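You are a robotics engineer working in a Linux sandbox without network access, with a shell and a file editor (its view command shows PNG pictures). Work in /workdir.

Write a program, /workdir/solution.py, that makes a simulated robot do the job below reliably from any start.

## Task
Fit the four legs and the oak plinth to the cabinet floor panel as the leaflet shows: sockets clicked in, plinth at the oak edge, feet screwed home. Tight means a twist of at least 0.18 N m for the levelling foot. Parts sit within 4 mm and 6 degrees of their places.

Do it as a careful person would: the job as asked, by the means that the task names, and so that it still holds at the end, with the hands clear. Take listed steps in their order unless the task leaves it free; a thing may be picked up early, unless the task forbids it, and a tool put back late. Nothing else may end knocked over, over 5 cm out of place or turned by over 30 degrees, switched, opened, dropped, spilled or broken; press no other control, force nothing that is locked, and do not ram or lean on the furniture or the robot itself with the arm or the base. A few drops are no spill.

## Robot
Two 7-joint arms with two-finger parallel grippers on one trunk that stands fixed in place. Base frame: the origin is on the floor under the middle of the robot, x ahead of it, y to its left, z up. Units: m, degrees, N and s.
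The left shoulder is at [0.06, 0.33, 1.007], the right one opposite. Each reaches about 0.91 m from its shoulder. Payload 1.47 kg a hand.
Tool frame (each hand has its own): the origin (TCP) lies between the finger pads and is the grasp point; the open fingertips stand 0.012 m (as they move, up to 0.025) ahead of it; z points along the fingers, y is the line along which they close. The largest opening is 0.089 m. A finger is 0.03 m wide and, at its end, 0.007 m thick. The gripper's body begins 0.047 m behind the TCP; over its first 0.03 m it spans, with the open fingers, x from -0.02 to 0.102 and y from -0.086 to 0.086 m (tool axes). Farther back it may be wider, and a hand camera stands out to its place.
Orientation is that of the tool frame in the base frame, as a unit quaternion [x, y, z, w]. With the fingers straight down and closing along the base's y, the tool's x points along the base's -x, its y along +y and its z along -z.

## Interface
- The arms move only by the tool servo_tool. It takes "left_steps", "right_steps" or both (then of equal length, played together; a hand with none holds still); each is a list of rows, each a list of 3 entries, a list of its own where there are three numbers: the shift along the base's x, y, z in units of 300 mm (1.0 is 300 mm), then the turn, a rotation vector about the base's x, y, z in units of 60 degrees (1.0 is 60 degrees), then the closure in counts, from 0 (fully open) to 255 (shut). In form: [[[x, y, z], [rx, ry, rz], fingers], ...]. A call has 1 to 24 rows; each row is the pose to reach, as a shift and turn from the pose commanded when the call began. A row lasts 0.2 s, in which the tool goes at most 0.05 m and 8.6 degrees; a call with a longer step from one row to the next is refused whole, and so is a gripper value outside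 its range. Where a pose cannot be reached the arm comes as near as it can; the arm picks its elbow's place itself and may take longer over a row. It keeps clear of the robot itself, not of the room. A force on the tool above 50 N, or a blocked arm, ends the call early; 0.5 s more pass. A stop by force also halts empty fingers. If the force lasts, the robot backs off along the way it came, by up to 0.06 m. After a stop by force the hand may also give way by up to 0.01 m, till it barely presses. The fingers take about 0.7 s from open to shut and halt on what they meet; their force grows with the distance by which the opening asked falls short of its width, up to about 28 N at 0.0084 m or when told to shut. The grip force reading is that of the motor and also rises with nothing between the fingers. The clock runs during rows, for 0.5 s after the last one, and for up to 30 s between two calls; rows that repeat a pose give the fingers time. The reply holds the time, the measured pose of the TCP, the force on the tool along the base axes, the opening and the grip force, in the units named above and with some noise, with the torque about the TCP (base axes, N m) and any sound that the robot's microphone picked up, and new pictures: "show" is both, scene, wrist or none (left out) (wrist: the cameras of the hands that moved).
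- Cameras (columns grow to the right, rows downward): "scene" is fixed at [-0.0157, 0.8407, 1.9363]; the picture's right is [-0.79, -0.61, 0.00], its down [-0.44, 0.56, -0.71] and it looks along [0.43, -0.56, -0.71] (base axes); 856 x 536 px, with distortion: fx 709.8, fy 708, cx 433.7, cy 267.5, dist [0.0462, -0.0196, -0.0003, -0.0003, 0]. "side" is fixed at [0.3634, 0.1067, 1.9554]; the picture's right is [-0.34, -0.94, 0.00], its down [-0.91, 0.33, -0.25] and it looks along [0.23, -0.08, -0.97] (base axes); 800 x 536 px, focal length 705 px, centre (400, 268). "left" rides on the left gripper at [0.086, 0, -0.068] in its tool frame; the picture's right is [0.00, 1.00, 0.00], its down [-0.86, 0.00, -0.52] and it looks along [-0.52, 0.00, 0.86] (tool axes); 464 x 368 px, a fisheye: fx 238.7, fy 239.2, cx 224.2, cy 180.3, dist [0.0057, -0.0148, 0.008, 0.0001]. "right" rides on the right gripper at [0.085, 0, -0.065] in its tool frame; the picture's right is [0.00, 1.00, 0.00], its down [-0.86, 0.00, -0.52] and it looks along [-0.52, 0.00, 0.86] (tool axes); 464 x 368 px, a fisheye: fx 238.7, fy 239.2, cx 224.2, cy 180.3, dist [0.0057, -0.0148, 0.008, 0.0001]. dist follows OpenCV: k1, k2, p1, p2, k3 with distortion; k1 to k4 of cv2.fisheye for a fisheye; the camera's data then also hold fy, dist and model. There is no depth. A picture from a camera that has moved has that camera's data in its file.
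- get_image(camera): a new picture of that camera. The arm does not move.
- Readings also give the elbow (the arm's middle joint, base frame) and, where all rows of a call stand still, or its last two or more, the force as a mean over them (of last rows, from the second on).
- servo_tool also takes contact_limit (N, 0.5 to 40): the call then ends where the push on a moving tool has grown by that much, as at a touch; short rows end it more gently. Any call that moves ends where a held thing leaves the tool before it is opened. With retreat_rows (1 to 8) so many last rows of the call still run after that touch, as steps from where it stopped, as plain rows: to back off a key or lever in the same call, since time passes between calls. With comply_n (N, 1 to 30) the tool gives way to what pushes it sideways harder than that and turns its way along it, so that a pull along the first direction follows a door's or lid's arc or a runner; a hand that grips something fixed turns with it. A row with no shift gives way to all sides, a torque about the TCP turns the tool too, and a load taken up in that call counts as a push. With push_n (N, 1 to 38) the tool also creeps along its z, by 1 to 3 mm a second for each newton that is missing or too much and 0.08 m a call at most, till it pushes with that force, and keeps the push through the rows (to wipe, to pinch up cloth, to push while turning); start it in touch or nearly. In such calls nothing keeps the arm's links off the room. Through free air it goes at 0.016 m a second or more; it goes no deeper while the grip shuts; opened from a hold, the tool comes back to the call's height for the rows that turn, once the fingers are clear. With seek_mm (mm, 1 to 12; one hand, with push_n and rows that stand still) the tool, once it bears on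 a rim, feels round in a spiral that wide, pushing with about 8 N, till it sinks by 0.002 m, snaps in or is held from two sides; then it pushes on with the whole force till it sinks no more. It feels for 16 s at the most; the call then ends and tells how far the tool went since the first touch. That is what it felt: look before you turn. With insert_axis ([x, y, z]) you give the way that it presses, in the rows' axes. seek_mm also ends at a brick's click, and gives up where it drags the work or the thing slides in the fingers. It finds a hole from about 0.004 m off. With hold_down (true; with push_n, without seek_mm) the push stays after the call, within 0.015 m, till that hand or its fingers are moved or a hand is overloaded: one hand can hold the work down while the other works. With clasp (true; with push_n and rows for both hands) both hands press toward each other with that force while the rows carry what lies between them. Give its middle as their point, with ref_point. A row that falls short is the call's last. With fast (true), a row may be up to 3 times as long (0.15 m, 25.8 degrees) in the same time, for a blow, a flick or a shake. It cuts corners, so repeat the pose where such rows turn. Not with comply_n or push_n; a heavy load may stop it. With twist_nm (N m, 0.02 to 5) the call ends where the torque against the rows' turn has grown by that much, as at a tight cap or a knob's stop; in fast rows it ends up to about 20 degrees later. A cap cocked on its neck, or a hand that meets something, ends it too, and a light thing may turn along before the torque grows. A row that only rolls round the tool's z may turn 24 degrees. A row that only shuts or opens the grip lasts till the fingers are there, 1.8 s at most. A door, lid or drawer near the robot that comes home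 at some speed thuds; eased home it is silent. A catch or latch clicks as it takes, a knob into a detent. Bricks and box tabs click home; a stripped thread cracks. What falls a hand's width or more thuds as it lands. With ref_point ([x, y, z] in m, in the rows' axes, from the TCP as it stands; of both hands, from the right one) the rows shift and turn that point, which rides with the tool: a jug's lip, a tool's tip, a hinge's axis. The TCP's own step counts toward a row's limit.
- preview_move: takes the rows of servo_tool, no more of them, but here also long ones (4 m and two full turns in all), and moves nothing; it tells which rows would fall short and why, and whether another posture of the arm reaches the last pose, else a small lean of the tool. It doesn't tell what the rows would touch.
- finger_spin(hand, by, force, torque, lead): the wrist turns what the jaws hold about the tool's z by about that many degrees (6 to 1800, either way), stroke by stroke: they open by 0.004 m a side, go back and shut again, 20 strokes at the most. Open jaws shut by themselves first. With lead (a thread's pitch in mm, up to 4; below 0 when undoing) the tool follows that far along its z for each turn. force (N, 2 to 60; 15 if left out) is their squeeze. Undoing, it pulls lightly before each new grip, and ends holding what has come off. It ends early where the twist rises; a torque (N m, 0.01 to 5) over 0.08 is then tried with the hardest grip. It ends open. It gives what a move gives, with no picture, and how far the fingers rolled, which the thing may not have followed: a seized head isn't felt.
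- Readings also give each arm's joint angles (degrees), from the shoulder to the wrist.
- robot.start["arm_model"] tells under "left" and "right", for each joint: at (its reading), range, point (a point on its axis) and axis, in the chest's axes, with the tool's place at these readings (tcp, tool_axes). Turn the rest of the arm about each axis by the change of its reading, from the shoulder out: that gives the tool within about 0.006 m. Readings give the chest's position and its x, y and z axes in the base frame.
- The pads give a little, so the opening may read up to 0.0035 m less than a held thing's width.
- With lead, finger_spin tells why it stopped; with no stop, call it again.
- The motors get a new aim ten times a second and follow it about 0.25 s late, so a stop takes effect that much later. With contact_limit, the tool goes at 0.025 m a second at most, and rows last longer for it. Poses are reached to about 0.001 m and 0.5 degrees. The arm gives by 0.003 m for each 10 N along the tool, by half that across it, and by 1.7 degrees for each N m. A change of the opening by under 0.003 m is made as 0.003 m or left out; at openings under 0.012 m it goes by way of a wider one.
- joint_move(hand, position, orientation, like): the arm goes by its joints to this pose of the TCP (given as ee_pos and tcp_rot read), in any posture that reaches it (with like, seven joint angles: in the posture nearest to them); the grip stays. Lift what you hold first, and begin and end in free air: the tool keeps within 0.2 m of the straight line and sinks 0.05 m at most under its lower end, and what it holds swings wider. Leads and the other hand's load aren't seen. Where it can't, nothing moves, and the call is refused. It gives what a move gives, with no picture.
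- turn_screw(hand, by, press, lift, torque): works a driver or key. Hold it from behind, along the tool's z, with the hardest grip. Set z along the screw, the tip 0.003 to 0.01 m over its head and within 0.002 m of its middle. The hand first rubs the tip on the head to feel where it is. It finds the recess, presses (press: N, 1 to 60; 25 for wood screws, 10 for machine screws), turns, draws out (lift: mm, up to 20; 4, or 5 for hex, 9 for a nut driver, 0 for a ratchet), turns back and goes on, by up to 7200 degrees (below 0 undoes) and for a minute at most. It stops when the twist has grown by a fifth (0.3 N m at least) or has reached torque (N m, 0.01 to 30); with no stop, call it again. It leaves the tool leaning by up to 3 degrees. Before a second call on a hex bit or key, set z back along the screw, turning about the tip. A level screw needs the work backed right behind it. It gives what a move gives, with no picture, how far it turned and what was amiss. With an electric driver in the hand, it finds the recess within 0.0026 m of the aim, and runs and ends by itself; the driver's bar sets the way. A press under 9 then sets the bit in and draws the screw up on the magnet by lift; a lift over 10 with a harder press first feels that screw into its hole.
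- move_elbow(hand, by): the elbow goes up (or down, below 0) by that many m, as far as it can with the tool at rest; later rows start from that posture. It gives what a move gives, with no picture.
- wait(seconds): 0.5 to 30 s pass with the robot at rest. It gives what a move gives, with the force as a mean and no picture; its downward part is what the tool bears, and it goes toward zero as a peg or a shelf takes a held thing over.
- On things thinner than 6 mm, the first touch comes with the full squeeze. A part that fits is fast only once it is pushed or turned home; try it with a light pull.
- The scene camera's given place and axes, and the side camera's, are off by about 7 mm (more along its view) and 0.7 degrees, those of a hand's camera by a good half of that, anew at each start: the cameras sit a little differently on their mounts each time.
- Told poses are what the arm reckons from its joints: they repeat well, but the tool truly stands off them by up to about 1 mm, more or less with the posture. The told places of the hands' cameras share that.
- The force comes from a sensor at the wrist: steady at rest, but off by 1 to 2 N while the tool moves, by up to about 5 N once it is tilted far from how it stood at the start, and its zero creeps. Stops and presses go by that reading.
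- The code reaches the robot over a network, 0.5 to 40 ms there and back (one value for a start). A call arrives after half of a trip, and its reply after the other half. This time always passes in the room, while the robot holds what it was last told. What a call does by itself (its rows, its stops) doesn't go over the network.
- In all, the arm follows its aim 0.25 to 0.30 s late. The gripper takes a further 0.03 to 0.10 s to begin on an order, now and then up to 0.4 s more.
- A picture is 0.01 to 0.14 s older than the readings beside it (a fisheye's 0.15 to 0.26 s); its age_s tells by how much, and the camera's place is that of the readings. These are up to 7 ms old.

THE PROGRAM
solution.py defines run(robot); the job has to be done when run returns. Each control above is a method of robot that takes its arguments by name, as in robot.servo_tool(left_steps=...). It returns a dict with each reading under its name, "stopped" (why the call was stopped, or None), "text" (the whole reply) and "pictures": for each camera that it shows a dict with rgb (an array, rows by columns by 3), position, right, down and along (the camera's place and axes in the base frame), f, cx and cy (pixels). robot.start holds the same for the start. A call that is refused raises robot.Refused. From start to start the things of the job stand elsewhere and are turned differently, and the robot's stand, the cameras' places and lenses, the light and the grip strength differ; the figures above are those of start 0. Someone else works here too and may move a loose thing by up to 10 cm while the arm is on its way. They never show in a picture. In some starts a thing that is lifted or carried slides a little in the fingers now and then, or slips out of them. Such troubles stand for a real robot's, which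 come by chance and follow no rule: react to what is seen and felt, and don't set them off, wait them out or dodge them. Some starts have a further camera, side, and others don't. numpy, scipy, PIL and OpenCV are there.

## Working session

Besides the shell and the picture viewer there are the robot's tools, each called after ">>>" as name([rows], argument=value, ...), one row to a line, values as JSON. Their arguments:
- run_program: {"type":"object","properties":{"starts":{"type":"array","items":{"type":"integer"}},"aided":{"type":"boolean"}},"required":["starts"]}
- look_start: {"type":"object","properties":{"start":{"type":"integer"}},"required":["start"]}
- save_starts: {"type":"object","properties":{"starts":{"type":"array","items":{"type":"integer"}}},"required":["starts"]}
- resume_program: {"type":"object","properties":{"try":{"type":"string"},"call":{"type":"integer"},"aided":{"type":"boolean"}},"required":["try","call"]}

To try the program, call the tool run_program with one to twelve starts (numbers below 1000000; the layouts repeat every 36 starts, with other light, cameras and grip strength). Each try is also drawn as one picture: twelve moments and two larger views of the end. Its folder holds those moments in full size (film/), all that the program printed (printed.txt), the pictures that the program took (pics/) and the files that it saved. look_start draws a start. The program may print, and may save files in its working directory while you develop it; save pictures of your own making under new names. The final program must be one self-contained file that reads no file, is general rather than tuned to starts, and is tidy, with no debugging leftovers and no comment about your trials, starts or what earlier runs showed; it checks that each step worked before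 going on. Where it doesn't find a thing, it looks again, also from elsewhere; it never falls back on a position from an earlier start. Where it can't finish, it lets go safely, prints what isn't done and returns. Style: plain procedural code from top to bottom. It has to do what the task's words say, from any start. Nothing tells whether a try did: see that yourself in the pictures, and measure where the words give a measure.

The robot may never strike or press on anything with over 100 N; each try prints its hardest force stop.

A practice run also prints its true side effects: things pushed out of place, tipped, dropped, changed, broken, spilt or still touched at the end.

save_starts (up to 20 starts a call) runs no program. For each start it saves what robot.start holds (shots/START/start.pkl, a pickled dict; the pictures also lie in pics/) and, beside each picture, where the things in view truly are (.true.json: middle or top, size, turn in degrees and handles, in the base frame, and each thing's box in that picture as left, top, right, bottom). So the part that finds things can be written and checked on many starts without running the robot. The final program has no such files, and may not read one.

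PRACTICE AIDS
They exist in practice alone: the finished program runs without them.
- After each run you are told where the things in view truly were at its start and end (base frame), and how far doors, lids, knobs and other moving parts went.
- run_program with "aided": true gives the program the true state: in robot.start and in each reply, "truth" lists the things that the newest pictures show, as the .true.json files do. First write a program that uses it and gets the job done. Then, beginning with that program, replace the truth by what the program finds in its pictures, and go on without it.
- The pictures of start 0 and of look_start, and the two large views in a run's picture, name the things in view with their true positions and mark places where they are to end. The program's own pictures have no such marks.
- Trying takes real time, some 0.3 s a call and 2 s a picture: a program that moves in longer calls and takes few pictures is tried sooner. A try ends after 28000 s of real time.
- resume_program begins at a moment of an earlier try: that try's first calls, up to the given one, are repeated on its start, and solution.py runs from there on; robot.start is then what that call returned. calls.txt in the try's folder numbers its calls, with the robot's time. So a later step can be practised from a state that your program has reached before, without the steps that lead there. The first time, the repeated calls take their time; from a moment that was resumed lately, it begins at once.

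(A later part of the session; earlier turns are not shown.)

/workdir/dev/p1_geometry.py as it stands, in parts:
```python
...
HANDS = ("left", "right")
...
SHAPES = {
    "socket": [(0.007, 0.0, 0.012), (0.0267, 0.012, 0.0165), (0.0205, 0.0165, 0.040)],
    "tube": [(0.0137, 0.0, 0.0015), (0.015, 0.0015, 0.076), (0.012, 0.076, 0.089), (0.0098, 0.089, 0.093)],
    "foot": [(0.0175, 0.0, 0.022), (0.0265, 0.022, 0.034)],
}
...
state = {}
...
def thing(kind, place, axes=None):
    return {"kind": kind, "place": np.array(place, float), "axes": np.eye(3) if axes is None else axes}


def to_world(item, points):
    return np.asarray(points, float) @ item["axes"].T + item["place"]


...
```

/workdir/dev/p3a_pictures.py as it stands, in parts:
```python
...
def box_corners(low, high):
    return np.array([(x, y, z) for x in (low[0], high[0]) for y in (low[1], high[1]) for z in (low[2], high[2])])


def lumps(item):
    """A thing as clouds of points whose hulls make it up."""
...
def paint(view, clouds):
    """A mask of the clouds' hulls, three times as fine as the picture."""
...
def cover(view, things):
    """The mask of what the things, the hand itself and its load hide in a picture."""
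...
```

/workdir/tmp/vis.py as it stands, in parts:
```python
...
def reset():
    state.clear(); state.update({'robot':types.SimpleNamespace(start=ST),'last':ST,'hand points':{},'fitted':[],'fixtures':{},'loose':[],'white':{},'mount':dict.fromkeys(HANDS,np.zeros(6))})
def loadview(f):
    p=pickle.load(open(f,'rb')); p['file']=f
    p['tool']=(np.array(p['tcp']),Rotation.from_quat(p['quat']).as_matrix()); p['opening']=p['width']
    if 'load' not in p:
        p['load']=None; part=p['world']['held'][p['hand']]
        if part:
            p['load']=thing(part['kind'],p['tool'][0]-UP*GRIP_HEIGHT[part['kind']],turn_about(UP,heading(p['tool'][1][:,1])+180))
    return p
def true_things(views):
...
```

View /workdir/tmp/m.png

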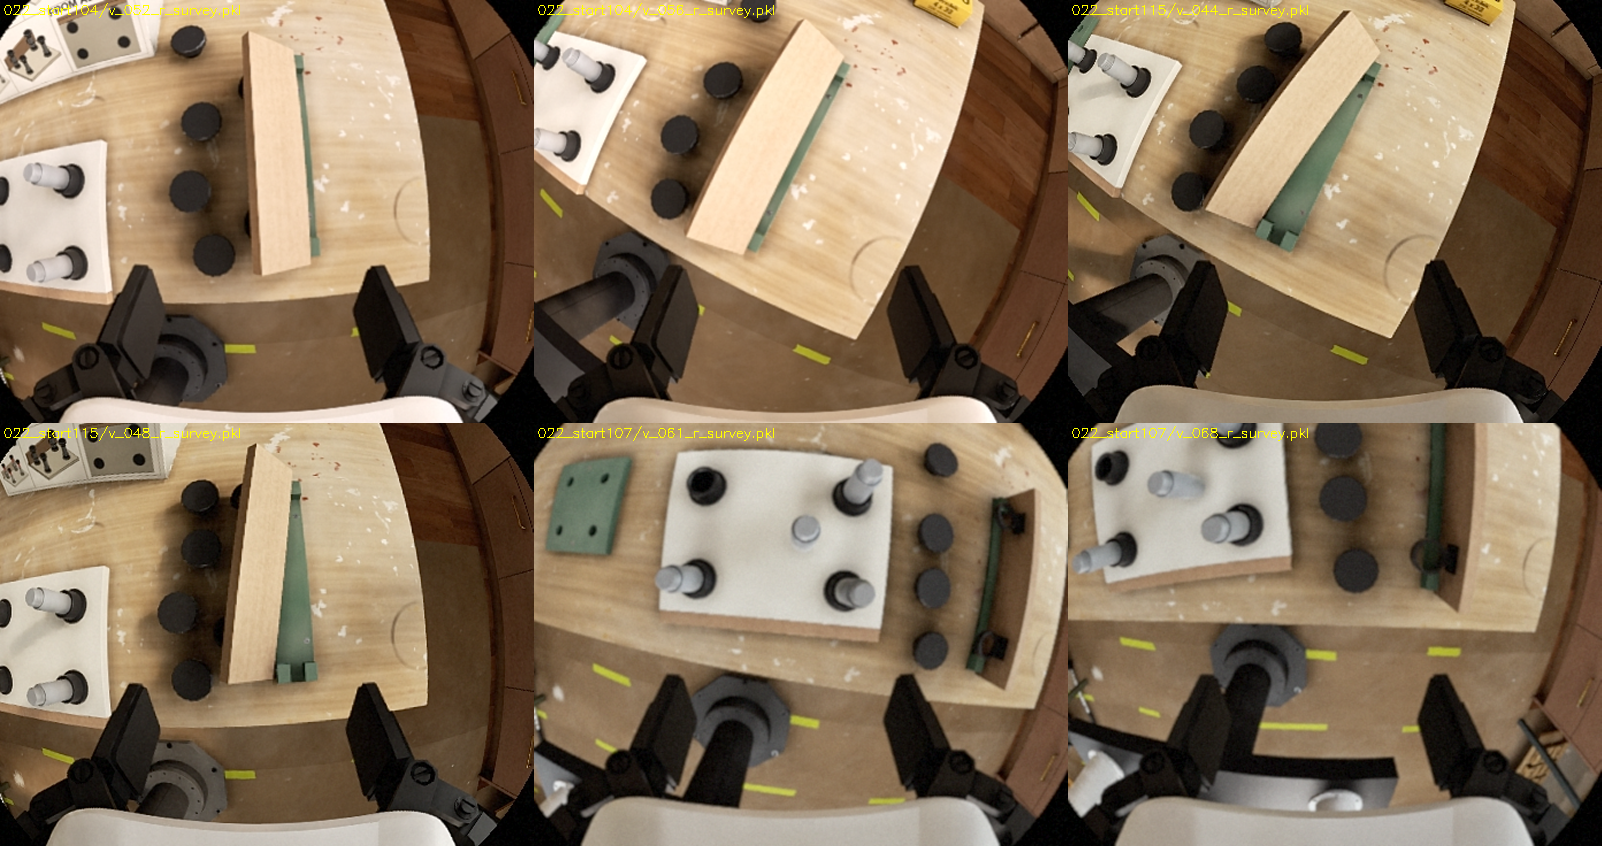

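```bash
cd /workdir/tmp && cat >> vis.py <<'EOF'
log=lambda *a:None
report=lambda *a:None
def adopt(v):
    """take over the world as the program had it at this picture"""
    reset(); w=v['world']
    state.update({k:w[k] for k in ('panel','loose','fitted','table','mount','white')})
def late(d,tag='survey'):
    V=[loadview(f) for f in sorted(glob.glob(d+'/v_*.pkl'))]
    return V
EOF
cat > c1.py <<'EOF'
from vis import *
for d in sorted(glob.glob('runs/022_start*'))+sorted(glob.glob('runs/018_start10[2569]')):
    V=late(d); k=[i for i,v in enumerate(V) if v['tag']=='part'][0]; adopt(V[k]); S=[v for v in V[:k]]
    T=true_things(S); out=d[5:]
    for hand in HANDS:
        acc={}
        for v in S:
            if v['hand']!=hand: continue
            v.pop('tones',None); v.pop('own',None)
            bal=ndimage.gaussian_filter(v['rgb']/state['white'][hand],(1,1,0)); tot=bal.sum(2)+40
            f=np.stack([(bal[...,0]-bal[...,2])/tot,(bal[...,0]+bal[...,2]-2*bal[...,1])/tot,tot],-1)
            er=lambda m:cv2.erode(m,np.ones((11,11),np.uint8))[1::3,1::3]>0
            pl=[t for t in T if t['kind']=='plinth']; pa=[t for t in T if t['kind']=='panel'][0]
            own=cover(v,[])
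            R=[t for t in T if t['kind'] in SHAPES]
            M={'tube':paint(v,[c for t in T if t['kind']=='tube' for c in lumps(t)])&~own,
               'panel':paint(v,[to_world(pa,box_corners((-0.04,-.14,0),(.04,.14,0)))])&~cover(v,R),
               'table':paint(v,[box_corners((x,y,.74),(x+.1,y+.1,.74)) for x in np.arange(.53,.85,.1) for y in np.arange(-.55,.4,.1)])&~cv2.dilate(cover(v,T+[thing('panel',[.725,.24,.758])]),np.ones((41,41),np.uint8))}
            if pl: M['oak']=paint(v,lumps(pl[0])[:12])&~cover(v,R)&~paint(v,lumps(pl[0])[12:])
            for n,m in M.items(): acc.setdefault(n,[]).append(f[er(m)])
        for n in (('tube','panel') if hand=='left' else ('oak','table','tube','panel')):
            a=np.vstack(acc[n]); 
            if len(a): 
                j=0 if n in('tube','panel') else 1
                out+=' | %s%s '%(hand[0],n)+' '.join('%d'%x for x in 1000*np.percentile(a[:,j],[10,50,90]))+(' w%d'%(1000*np.median(a[:,0])) if j else '')
    print(out)
EOF
python3 c1.py
```

```text
022_start100 | ltube -39 -22 36 | lpanel 1 4 6 | roak 0 12 20 w221 | rtable -22 -14 -7 w130 | rtube -42 -29 2 | rpanel 0 0 1
022_start104 | ltube -18 -5 60 | lpanel 3 7 24 | roak -7 24 35 w242 | rtable -20 -8 1 w136 | rtube -17 -8 23 | rpanel 2 5 17
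022_start107 | ltube -18 -3 48 | lpanel 4 7 9 | roak 0 16 28 w206 | rtable -18 -11 -3 w137 | rtube -25 -11 26 | rpanel -1 0 2
022_start110 | ltube -46 -31 38 | lpanel -4 -1 0 | roak -4 8 23 w173 | rtable -22 -13 -2 w89 | rtube -56 -43 -33 | rpanel -13 -10 -8
022_start111 | ltube -53 -33 29 | lpanel 4 7 9 | roak 5 15 28 w205 | rtable -17 -11 0 w129 | rtube -63 -51 -29 | rpanel 0 1 4
022_start112 | ltube -28 -11 44 | lpanel 2 4 6 | roak 4 15 28 w196 | rtable -17 -11 -4 w144 | rtube -30 -7 32 | rpanel 0 2 5
022_start114 | ltube -44 -28 31 | lpanel -1 3 6 | roak -5 9 23 w198 | rtable -28 -14 -6 w136 | rtube -52 -41 -14 | rpanel -5 -1 1
022_start115 | ltube -22 -8 57 | lpanel 0 9 11 | roak -6 13 27 w236 | rtable -27 -16 -7 w146 | rtube -27 -15 15 | rpanel 0 1 2
022_start117 | ltube -28 -13 36 | lpanel 2 7 12 | roak -13 8 17 w220 | rtable -22 -13 -6 w144 | rtube -32 -19 8 | rpanel 0 2 6
022_start118 | ltube -39 -22 45 | lpanel 2 5 6 | roak 0 12 24 w211 | rtable -23 -14 -5 w127 | rtube -42 -31 -6 | rpanel 0 1 2
022_start120 | ltube -69 -29 29 | lpanel 5 9 11 | roak 9 19 29 w212 | rtable -14 -7 0 w127 | rtube -80 -62 -32 | rpanel 0 2 4
022_start54 | ltube -32 -16 36 | lpanel 0 8 22 | roak -2 7 15 w198 | rtable -24 -16 -8 w115 | rtube -58 -45 -27 | rpanel 0 1 2
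018_start102 | ltube -31 -14 37 | lpanel 3 5 7 | roak 4 13 22 w194 | rtable -18 -12 -5 w137 | rtube -35 -18 19 | rpanel -1 0 2
018_start105 | ltube -50 -25 33 | lpanel 4 8 11 | roak 3 12 21 w215 | rtable -19 -13 -6 w134 | rtube -57 -42 -18 | rpanel -1 0 2
018_start106 | ltube -44 -33 29 | lpanel 0 2 4 | roak 1 13 30 w201 | rtable -19 -11 0 w118 | rtube -48 -39 -23 | rpanel -1 0 2
018_start109 | ltube -55 -34 24 | lpanel 3 6 7 | roak 4 12 19 w199 | rtable -18 -12 -4 w125 | rtube -61 -49 -23 | rpanel -1 0 1
```

```bash
cd /workdir && cat build.sh && wc -l dev/* && cat dev/p1_geometry.py dev/p0_dev.py dev/p2_motion.py
```

```text
#!/bin/bash
# build.sh [resume state file]
cd /workdir
{ cat dev/p1_geometry.py; python3 -c "import sys; print('RESUME =', repr(open(sys.argv[1],'rb').read()) if sys.argv[1] else None)" "$1"; cat dev/p0_dev.py dev/p2_motion.py dev/p3a_pictures.py dev/p3b_looking.py dev/p4_steps.py; } > solution.py
python3 -m py_compile solution.py
   66 dev/base0.py
   62 dev/p0_dev.py
  204 dev/p1_geometry.py
  157 dev/p2_motion.py
   88 dev/p3_collect.py
   71 dev/p3_truth.py
  292 dev/p3a_pictures.py
  129 dev/p3b_looking.py
  400 dev/p4_steps.py
   12 dev/patch.py
   36 dev/x_slip.py
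 1517 total
"""Fit sockets, tubes, plinth and levelling feet to the cabinet floor panel, in the leaflet's order."""
from itertools import permutations

import cv2
import numpy as np
from scipy import ndimage
from scipy.optimize import least_squares
from scipy.spatial.transform import Rotation

UP = np.array([0.0, 0.0, 1.0])
HANDS = ("left", "right")
SIDE = {"left": 1, "right": -1}
OTHER = {"left": "right", "right": "left"}

# The parts, in metres. Round ones are stacks of (radius, bottom, top) along their own axis.
SHAPES = {
    "socket": [(0.007, 0.0, 0.012), (0.0267, 0.012, 0.0165), (0.0205, 0.0165, 0.040)],
    "tube": [(0.0137, 0.0, 0.0015), (0.015, 0.0015, 0.076), (0.012, 0.076, 0.089), (0.0098, 0.089, 0.093)],
    "foot": [(0.0175, 0.0, 0.022), (0.0265, 0.022, 0.034)],
}
GRIP_WIDTH = {"socket": 0.041, "tube": 0.030, "foot": 0.053, "plinth": 0.016}
GRIP_HEIGHT = {"socket": 0.047, "tube": 0.062, "foot": 0.031, "plinth": 0.050}
SEAT = {"socket": -0.012, "tube": 0.006, "foot": 0.093}
FOOT_HOME = 0.085
LEAD_IN = {"socket": 0.012, "tube": 0.022, "foot": 0.006, "plinth": 0.059}
RISE = {"socket": 0.075, "tube": 0.070, "foot": 0.060, "plinth": 0.090}
LOOK_FROM = {"socket": 0.030, "tube": 0.062, "foot": 0.036, "plinth": 0.065}
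WANTED = {"socket": 4, "tube": 4, "plinth": 1, "foot": 4}
ENOUGH_TWIST = 0.33
TRAVEL_HEIGHT = 0.22
TRAY_HEIGHT = 0.018
STAND_HEIGHT = 0.008

# The panel's frame: origin on its top face, x away from the oak edge.
PANEL_HALF = np.array([0.122, 0.150])
PANEL_THICK = 0.018
OAK_EDGE = 0.018
HOLES = np.array([[-0.060, 0.095, 0.0], [-0.060, -0.095, 0.0], [0.064, 0.095, 0.0], [0.064, -0.095, 0.0]])
HOLE_RADIUS = 0.0073
WORK_PLACE = np.array([0.63, -0.015])  # with the panel here, both hands reach every leg

# The plinth's frame: origin in the middle of the board's lower edge, x towards the rings.
BOARD_HALF = np.array([0.008, 0.150, 0.040])
RING_AHEAD = 0.041
RING_HEIGHTS = (0.040, 0.051)
RING_RADII = (0.016, 0.0205)

state = {}


class Trouble(Exception):
    """A step did not work; the message says what was seen or felt."""


# ---------------------------------------------------------------- geometry

def unit(v):
    return v / (np.linalg.norm(v, axis=-1, keepdims=True) + 1e-12)


def turn_about(axis, degrees):
    return Rotation.from_rotvec(np.asarray(axis, float) * degrees, degrees=True).as_matrix()


def heading(v):
    return np.degrees(np.arctan2(v[1], v[0]))


def wrap(degrees):
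    return (degrees + 180.0) % 360.0 - 180.0


def stance_at(point, azimuth, tilt=0.0):
    """A stance is a hand's pose: x, y, z of the TCP, the side its camera is on, and its lean to that side."""
    return np.array([*point, azimuth, tilt], float)


def axes_of(stance):
    (ca, ct), (sa, st) = np.cos(np.radians(stance[3:])), np.sin(np.radians(stance[3:]))
    return np.array([[ct * ca, sa, st * ca], [ct * sa, -ca, st * sa], [st, 0.0, -ct]])


def shifted(stance, shift):
    return stance + [*shift, 0.0, 0.0]


def raised(stance, height):
    return shifted(stance, UP * height)


def thing(kind, place, axes=None):
    return {"kind": kind, "place": np.array(place, float), "axes": np.eye(3) if axes is None else axes}


def to_world(item, points):
    return np.asarray(points, float) @ item["axes"].T + item["place"]


def to_local(item, points):
    return (np.asarray(points, float) - item["place"]) @ item["axes"]


def shoulder(hand):
    return np.array(state["robot"].start["arm_model"][hand]["point"][0]) + state["last"]["chest position"]


def bearing(hand, point):
    return heading(point - shoulder(hand))


def wrist_point(hand, stance):
    """Where the wrist is, from the shoulder."""
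    along = axes_of(stance)[:, 2]
    flange = stance[:3] - 0.247 * along - shoulder(hand)
    forearm = unit(unit(flange) - 0.45 * UP)
    return flange - 0.076 * unit(forearm - (forearm @ along) * along)


def spare_reach(hand, stance):
    return 0.648 - np.linalg.norm(wrist_point(hand, stance))


def wrist_bend(hand, stance):
    """About how far the tool points below the line of the forearm; the wrist may flip where this is nought."""
    wrist, along = wrist_point(hand, stance), axes_of(stance)[:, 2]
    span = np.linalg.norm(wrist)
    sag = np.arccos(np.clip((span ** 2 + 0.351 ** 2 - 0.298 ** 2) / (2 * span * 0.351), -1, 1)) - np.arcsin(wrist[2] / span)
    return 77.2 - np.degrees(sag + np.arctan2(along @ unit(wrist * [1, 1, 0]), -along[2]))


def hand_boxes(opening):
    """The hand as boxes in the tool frame: rows of x0, x1, y0, y1, z0, z1."""
    half = opening / 2
    tip = -0.030 + np.sqrt(0.055 ** 2 - (half - 0.009) ** 2)
    finger = [(-0.016, 0.016, half, half + 0.008, tip - 0.020, tip),
              (-0.016, 0.016, half, half + 0.014, tip - 0.040, tip - 0.020),
              (-0.016, 0.016, half, half + 0.024, tip - 0.054, tip - 0.040),
              (-0.018, 0.018, half, half + 0.034, tip - 0.070, tip - 0.054),
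              (-0.018, 0.018, half, half + 0.042, -0.100, tip - 0.070)]
    body = [(-0.022, 0.022, -0.053, 0.053, -0.075, -0.047), (-0.030, 0.030, -0.053, 0.053, -0.110, -0.075),
            (-0.040, 0.040, -0.056, 0.056, -0.290, -0.110), (-0.056, -0.033, -0.023, 0.023, -0.122, -0.078),
            (0.070, 0.102, -0.016, 0.016, -0.100, -0.053), (0.040, 0.082, -0.006, 0.006, -0.150, -0.095)]
    mirrored = [(a, b, -d, -c, e, f) for a, b, c, d, e, f in finger]
    return np.array(finger + mirrored + body)


def hand_points(opening):
    key = round(float(opening), 3)
    if key not in state["hand points"]:
        clouds = []
        for box in hand_boxes(key):
            lines = [np.linspace(a, b, int(np.ceil((b - a) / 0.012)) + 1) for a, b in box.reshape(3, 2)]
            grid = np.stack(np.meshgrid(*lines, indexing="ij"), -1).reshape(-1, 3)
            clouds.append(grid[((grid == box[0::2]) | (grid == box[1::2])).any(1)])
        state["hand points"][key] = np.vstack(clouds)
    return state["hand points"][key]


def outside(excess):
    """Signed distance to a solid, from how far the points exceed each of its half sizes."""
    return np.linalg.norm(np.maximum(excess, 0), axis=-1) + np.minimum(excess.max(-1), 0)


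def distance_to(item, points):
    local = to_local(item, points)
    if item["kind"] in SHAPES:
        radial = np.hypot(local[:, 0], local[:, 1])
        return np.min([outside(np.column_stack([radial - r, np.abs(local[:, 2] - (a + b) / 2) - (b - a) / 2]))
                       for r, a, b in SHAPES[item["kind"]]], axis=0)
    if item["kind"] == "panel":
        return outside(np.abs(local + UP * PANEL_THICK / 2) - [*PANEL_HALF, PANEL_THICK / 2])
    if item["kind"] == "plinth":
        board = outside(np.abs(local - UP * BOARD_HALF[2]) - BOARD_HALF)
        local[:, 1] = np.abs(local[:, 1])
        ring = outside(np.abs(local - [0.034, HOLES[0, 1], np.mean(RING_HEIGHTS)]) - [0.028, 0.021, 0.006])
        return np.minimum(board, ring)
    return outside(np.abs(local) - item["half"])


def top_of(item):
    return item["place"][2] + {"socket": 0.05, "tube": 0.10, "foot": 0.05, "plinth": 0.09}.get(item["kind"], 0.02)


def clearance(stance, opening, obstacles):
    """The least distance, up to 0.03 m, of a hand from the table and the obstacles."""
    points = hand_points(opening) @ axes_of(stance).T + stance[:3]
    least = min(0.03, points[:, 2].min() - state["table"] + 0.012)
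    for item in obstacles:
        near = points[points[:, 2] < top_of(item) + 0.03]
        if item["kind"] in SHAPES:
            near = near[np.abs(near[:, :2] - item["place"][:2]).max(1) < 0.13]
        if len(near):
            least = min(least, distance_to(item, near).min() + (0.0 if item["kind"] in WANTED else 0.012))
    return least


def hands_gap(stance_a, opening_a, stance_b, opening_b):
    points = (hand_points(opening_a) @ axes_of(stance_a).T + stance_a[:3] - stance_b[:3]) @ axes_of(stance_b)
    points = points[np.linalg.norm(points, axis=1) < 0.25]
    boxes = hand_boxes(opening_b)
    middle, half = (boxes[:, 1::2] + boxes[:, 0::2]) / 2, (boxes[:, 1::2] - boxes[:, 0::2]) / 2
    return outside(np.abs(points[:, None] - middle) - half).min()


import pickle, time, os, sys
np.set_printoptions(precision=4, suppress=True, linewidth=220)
DEV = {"n": 0, "calls": 0, "log": open("log.txt", "w"), "truth": [], "stop": 99}
NAMES = {"leg socket": "socket", "leg tube": "tube", "levelling foot": "foot", "oak plinth": "plinth", "cabinet floor panel": "panel"}
HALF = {"socket": 0.020, "tube": 0.0465, "foot": 0.017, "panel": -0.009, "plinth": 0.04}


def log(*a):
    print(*a, file=DEV["log"], flush=True)


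def trace(rows, options):
    r = state["last"]
    DEV["calls"] += 1
    extra = [l[:90] for l in r["text"].split("\n") if not l.startswith(("time", "left_", "right_", "chest", "left joints allow", "right joints allow", "truth", "stopped"))]
    options = " ".join("%s=%s" % (k[:4], v) for k, v in options.items() if k != "insert_axis") if isinstance(options, dict) else options
    for h in rows:
        log("  #%d t=%.1f %s n=%d" % (DEV["calls"], r["time"], h[0].upper(), len(rows[h])), "[%.4f %.4f %.4f %.1f %.1f]" % tuple(here(h)), "F", r[h + "_wrist_force"], "Tz", r[h + "_ft_torque"][2], "w", r[h + "_grip_width"], "g", r[h + "_grip_force"], options or "", "STOP " + r["stopped"].replace("stopped in ", "").replace("the force on the tool changed by as much as was asked", "touch").split("; the commanded")[0] if r["stopped"] else "", extra or "", "q", " ".join("%.0f" % a for a in r[h + "_joint angles"]))


def true_thing(t):
    kind = NAMES.get(t["name"], t["name"])
    axes = turn_about(UP, t["yaw"] + 90 if kind == "plinth" else wrap(2 * (t["yaw"] + 90)) / 2 if kind == "panel" else 0)
    return dict(thing(kind, np.array(t["centre"]) - UP * HALF.get(kind, 0) - (0.028 * axes[:, 0] if kind == "plinth" else 0), axes), tilt=t["tilt"])


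def keep(view, reply):
    DEV["calls"] += 2
    DEV["n"] += 1
    hand, tag = view["hand"], sys._getframe(2).f_code.co_name
    tag = {"look_over_table": "survey", "look_round_panel": "cal", "look_for_part": "part"}.get(tag, tag)
    pic = dict(view, tcp=state["last"][hand + "_ee_pos"], quat=state["last"][hand + "_tcp_rot"], width=view["opening"], truth=reply.get("truth") or [], tag=tag, world={k: state.get(k) for k in ("panel", "loose", "fitted", "held", "table", "mount", "white")})
    pickle.dump(pic, open("v_%03d_%s_%s.pkl" % (DEV["n"], hand[0], tag), "wb"))
    log("  #%d picture %d %s %s" % (DEV["calls"], DEV["n"], hand, tag))
    now = [true_thing(t) for t in pic["truth"]]
    DEV["truth"] = now + (DEV["truth"] if tag in ("survey", "cal") else [])
    for t in now:
        if t["tilt"] > 5 and t["kind"] in HALF:
            log("TILTED", t["kind"], t["place"], t["tilt"])
    if view["load"]:
        for t in now:
            if t["kind"] == view["load"]["kind"] and np.linalg.norm(t["place"] - view["load"]["place"]) < 0.04:
                log("INHAND", t["kind"], np.round(1000 * (t["place"] - view["load"]["place"]), 1), t["tilt"])


def report(what, item, good, share):
    c = [t for t in DEV["truth"] if t["kind"] == item["kind"]]
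    t = min(c, key=lambda t: np.linalg.norm(t["place"] - item["place"])) if c else None
    log("SEEN", what, item["kind"], item["place"], "%.1f" % heading(item["axes"][:, 0]), good, "%.2f" % share, *(["err", np.round(1000 * (item["place"] - t["place"]), 1), "%.1f" % wrap(heading(item["axes"][:, 0]) - heading(t["axes"][:, 0]))] if t else []))


def checkpoint(tag):
    log("CHECKPOINT", tag, DEV["calls"])
    pickle.dump({k: v for k, v in state.items() if k not in ("robot", "last", "hand points")}, open("state_%s_%d.pkl" % (tag, DEV["calls"]), "wb"))


def resumed():
    if RESUME:
        state.update(pickle.loads(RESUME))
    return bool(RESUME)


# ---------------------------------------------------------------- moving

def reading(hand, name):
    return np.array(state["last"][f"{hand}_{name}"])


def pose(hand):
    return reading(hand, "ee_pos"), Rotation.from_quat(reading(hand, "tcp_rot")).as_matrix()


def here(hand):
    position, axes = pose(hand)
    ahead = bearing(hand, position)
    azimuth = ahead + wrap(heading(axes[:, 1]) + 90.0 - ahead)
    lean = axes[:, 2] @ turn_about(UP, azimuth)[:, 0]
    return stance_at(position, azimuth, np.degrees(np.arctan2(lean, -axes[2, 2])))


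def rows_for(hand, stances):
    position, axes = pose(hand)
    return [[((s[:3] - position) / 0.3).tolist(),
             (Rotation.from_matrix(axes_of(s) @ axes.T).as_rotvec(degrees=True) / 60.0).tolist(),
             state["fingers"][hand]] for s in stances]


def still_rows(hand, count):
    return [[[0.0] * 3, [0.0] * 3, state["fingers"][hand]]] * count


def play(rows, **options):
    """Run rows, given by hand; returns why they stopped, or None."""
    state["last"] = state["robot"].servo_tool(**{f"{hand}_steps": r for hand, r in rows.items()}, **options)
    trace(rows, options)  # DEV
    state["snapped"] |= "snap" in state["last"]["text"].partition("heard")[2]
    for hand, part in state["held"].items():
        if part and reading(hand, "grip_width") < GRIP_WIDTH[part["kind"]] - 0.007:
            state["held"][hand] = None
            raise Trouble(f"the {part['kind']} slipped out of the {hand} hand")
    return state["last"]["stopped"]


def path(start, goals, step):
    stances = []
    for goal in goals:
        change = goal - start
        if np.abs(change * [1000, 1000, 1000, 1, 1]).max() < 3 and goal is not goals[-1]:
            continue
        count = int(np.ceil(max(np.linalg.norm(change[:3]) / step, np.hypot(*change[3:]) / 8.0, 1.0)))
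        stances += [start + change * k / count for k in range(1, count + 1)] + [goal]
        start = goal
    return stances[:-1]


def move(hand, *goals, step=0.045, opening=None):
    """Go through free air by way of the goals."""
    if opening is not None:
        state["fingers"][hand] = closure(opening)
    stances = path(here(hand), goals, step)
    for k in range(0, len(stances), 23):
        end = stances[k:k + 23][-1]
        stopped = play({hand: rows_for(hand, stances[k:k + 23])})
        if not stopped and np.linalg.norm(here(hand)[:3] - end[:3]) > 0.003:
            stopped = play({hand: still_rows(hand, 1)})
        error = here(hand) - end
        if stopped or np.linalg.norm(error[:3]) > 0.015 or np.hypot(wrap(error[3]), error[4]) > 4.0:
            raise Trouble(f"the {hand} hand did not get through: {stopped or 'out of reach'}")


def settle(hand, goal):
    """Take out what is left of a move's error."""
    for _ in range(2):
        if np.linalg.norm(here(hand)[:3] - goal[:3]) > 0.0008:
            play({hand: rows_for(hand, path(here(hand), [goal], 0.01) + [goal])})


def feel(hand, goal, limit=5.0):
    """Go slowly to the goal; returns whether a touch stopped the hand short of it."""
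    stopped = play({hand: rows_for(hand, path(here(hand), [goal], 0.01)[:24])}, contact_limit=limit)
    return np.linalg.norm(here(hand)[:3] - goal[:3]) > (0.003 if stopped else 0.010)


def press(hand, force, rows, **options):
    """Push down. The arm yields outwards under a load, so the push is aimed a little inwards."""
    inward = unit((shoulder(hand) - here(hand)[:3]) * [1, 1, 0])
    axis = -UP if "seek_mm" in options else unit(0.3 * inward - UP)
    play({hand: still_rows(hand, rows)}, push_n=force, insert_axis=axis.tolist(), **options)


def closure(opening):
    return int(np.clip(round(255 * (1 - opening / 0.0888)), 0, 255))


def set_fingers(hand, opening):
    state["fingers"][hand] = closure(opening)
    play({hand: still_rows(hand, 1)})
    return reading(hand, "grip_width")


def within_reach(hand, stance):
    """The stance, drawn in towards the shoulder as far as need be."""
    inward = unit((shoulder(hand) - stance[:3]) * [1, 1, 0])
    for _ in range(40):
        if spare_reach(hand, stance) > 0.008:
            break
        stance = shifted(stance, 0.005 * inward)
    return stance


def aloft(hand, stance):
    return within_reach(hand, raised(stance, max(0.0, state["table"] + TRAVEL_HEIGHT - stance[2])))


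def parking(hand):
    place = shoulder(hand) + [0.52, 0.10 * SIDE[hand], 0.0]
    return stance_at(place, bearing(hand, place))


def lift_elbow(hand):
    """Bring the elbow back on top if it has swung aside, so that the shoulder stays in the middle of its range."""
    aside = np.cross(unit(wrist_point(hand, here(hand)) * [1, 1, 0]), UP) @ (reading(hand, "elbow") - shoulder(hand))
    if abs(aside) > 0.11:
        state["last"] = state["robot"].move_elbow(hand=hand, by=0.3)
        trace({hand: []}, "elbow %.2f" % aside)  # DEV


def unfold(hand):
    """Go by the joints to the parking place, with the elbow up and the wrist in the middle of its range."""
    goal = parking(hand)
    state["last"] = state["robot"].joint_move(
        hand=hand, position=goal[:3].tolist(), orientation=Rotation.from_matrix(axes_of(goal)).as_quat().tolist(),
        like=[-goal[3], 10, 0, 95, 0, 85, 0])
    trace({hand: []}, "joint_move")  # DEV


def cross(hand, goal, opening=None):
    """Go over everything on the table to the goal."""
    try:
        move(hand, aloft(hand, here(hand)), aloft(hand, goal), goal, opening=opening)
    except Trouble:
        if "at its end" not in state["last"]["text"] or here(hand)[2] < state["table"] + TRAVEL_HEIGHT - 0.03:
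            raise
        log("JOINT LIMIT")  # DEV
        unfold(hand)
        move(hand, aloft(hand, goal), goal)
    lift_elbow(hand)


def park(hand):
    if np.linalg.norm(here(hand)[:3] - parking(hand)[:3]) > 0.02:
        cross(hand, parking(hand))


def travel(hand, goal, opening=None):
    park(OTHER[hand])
    cross(hand, goal, opening)
```

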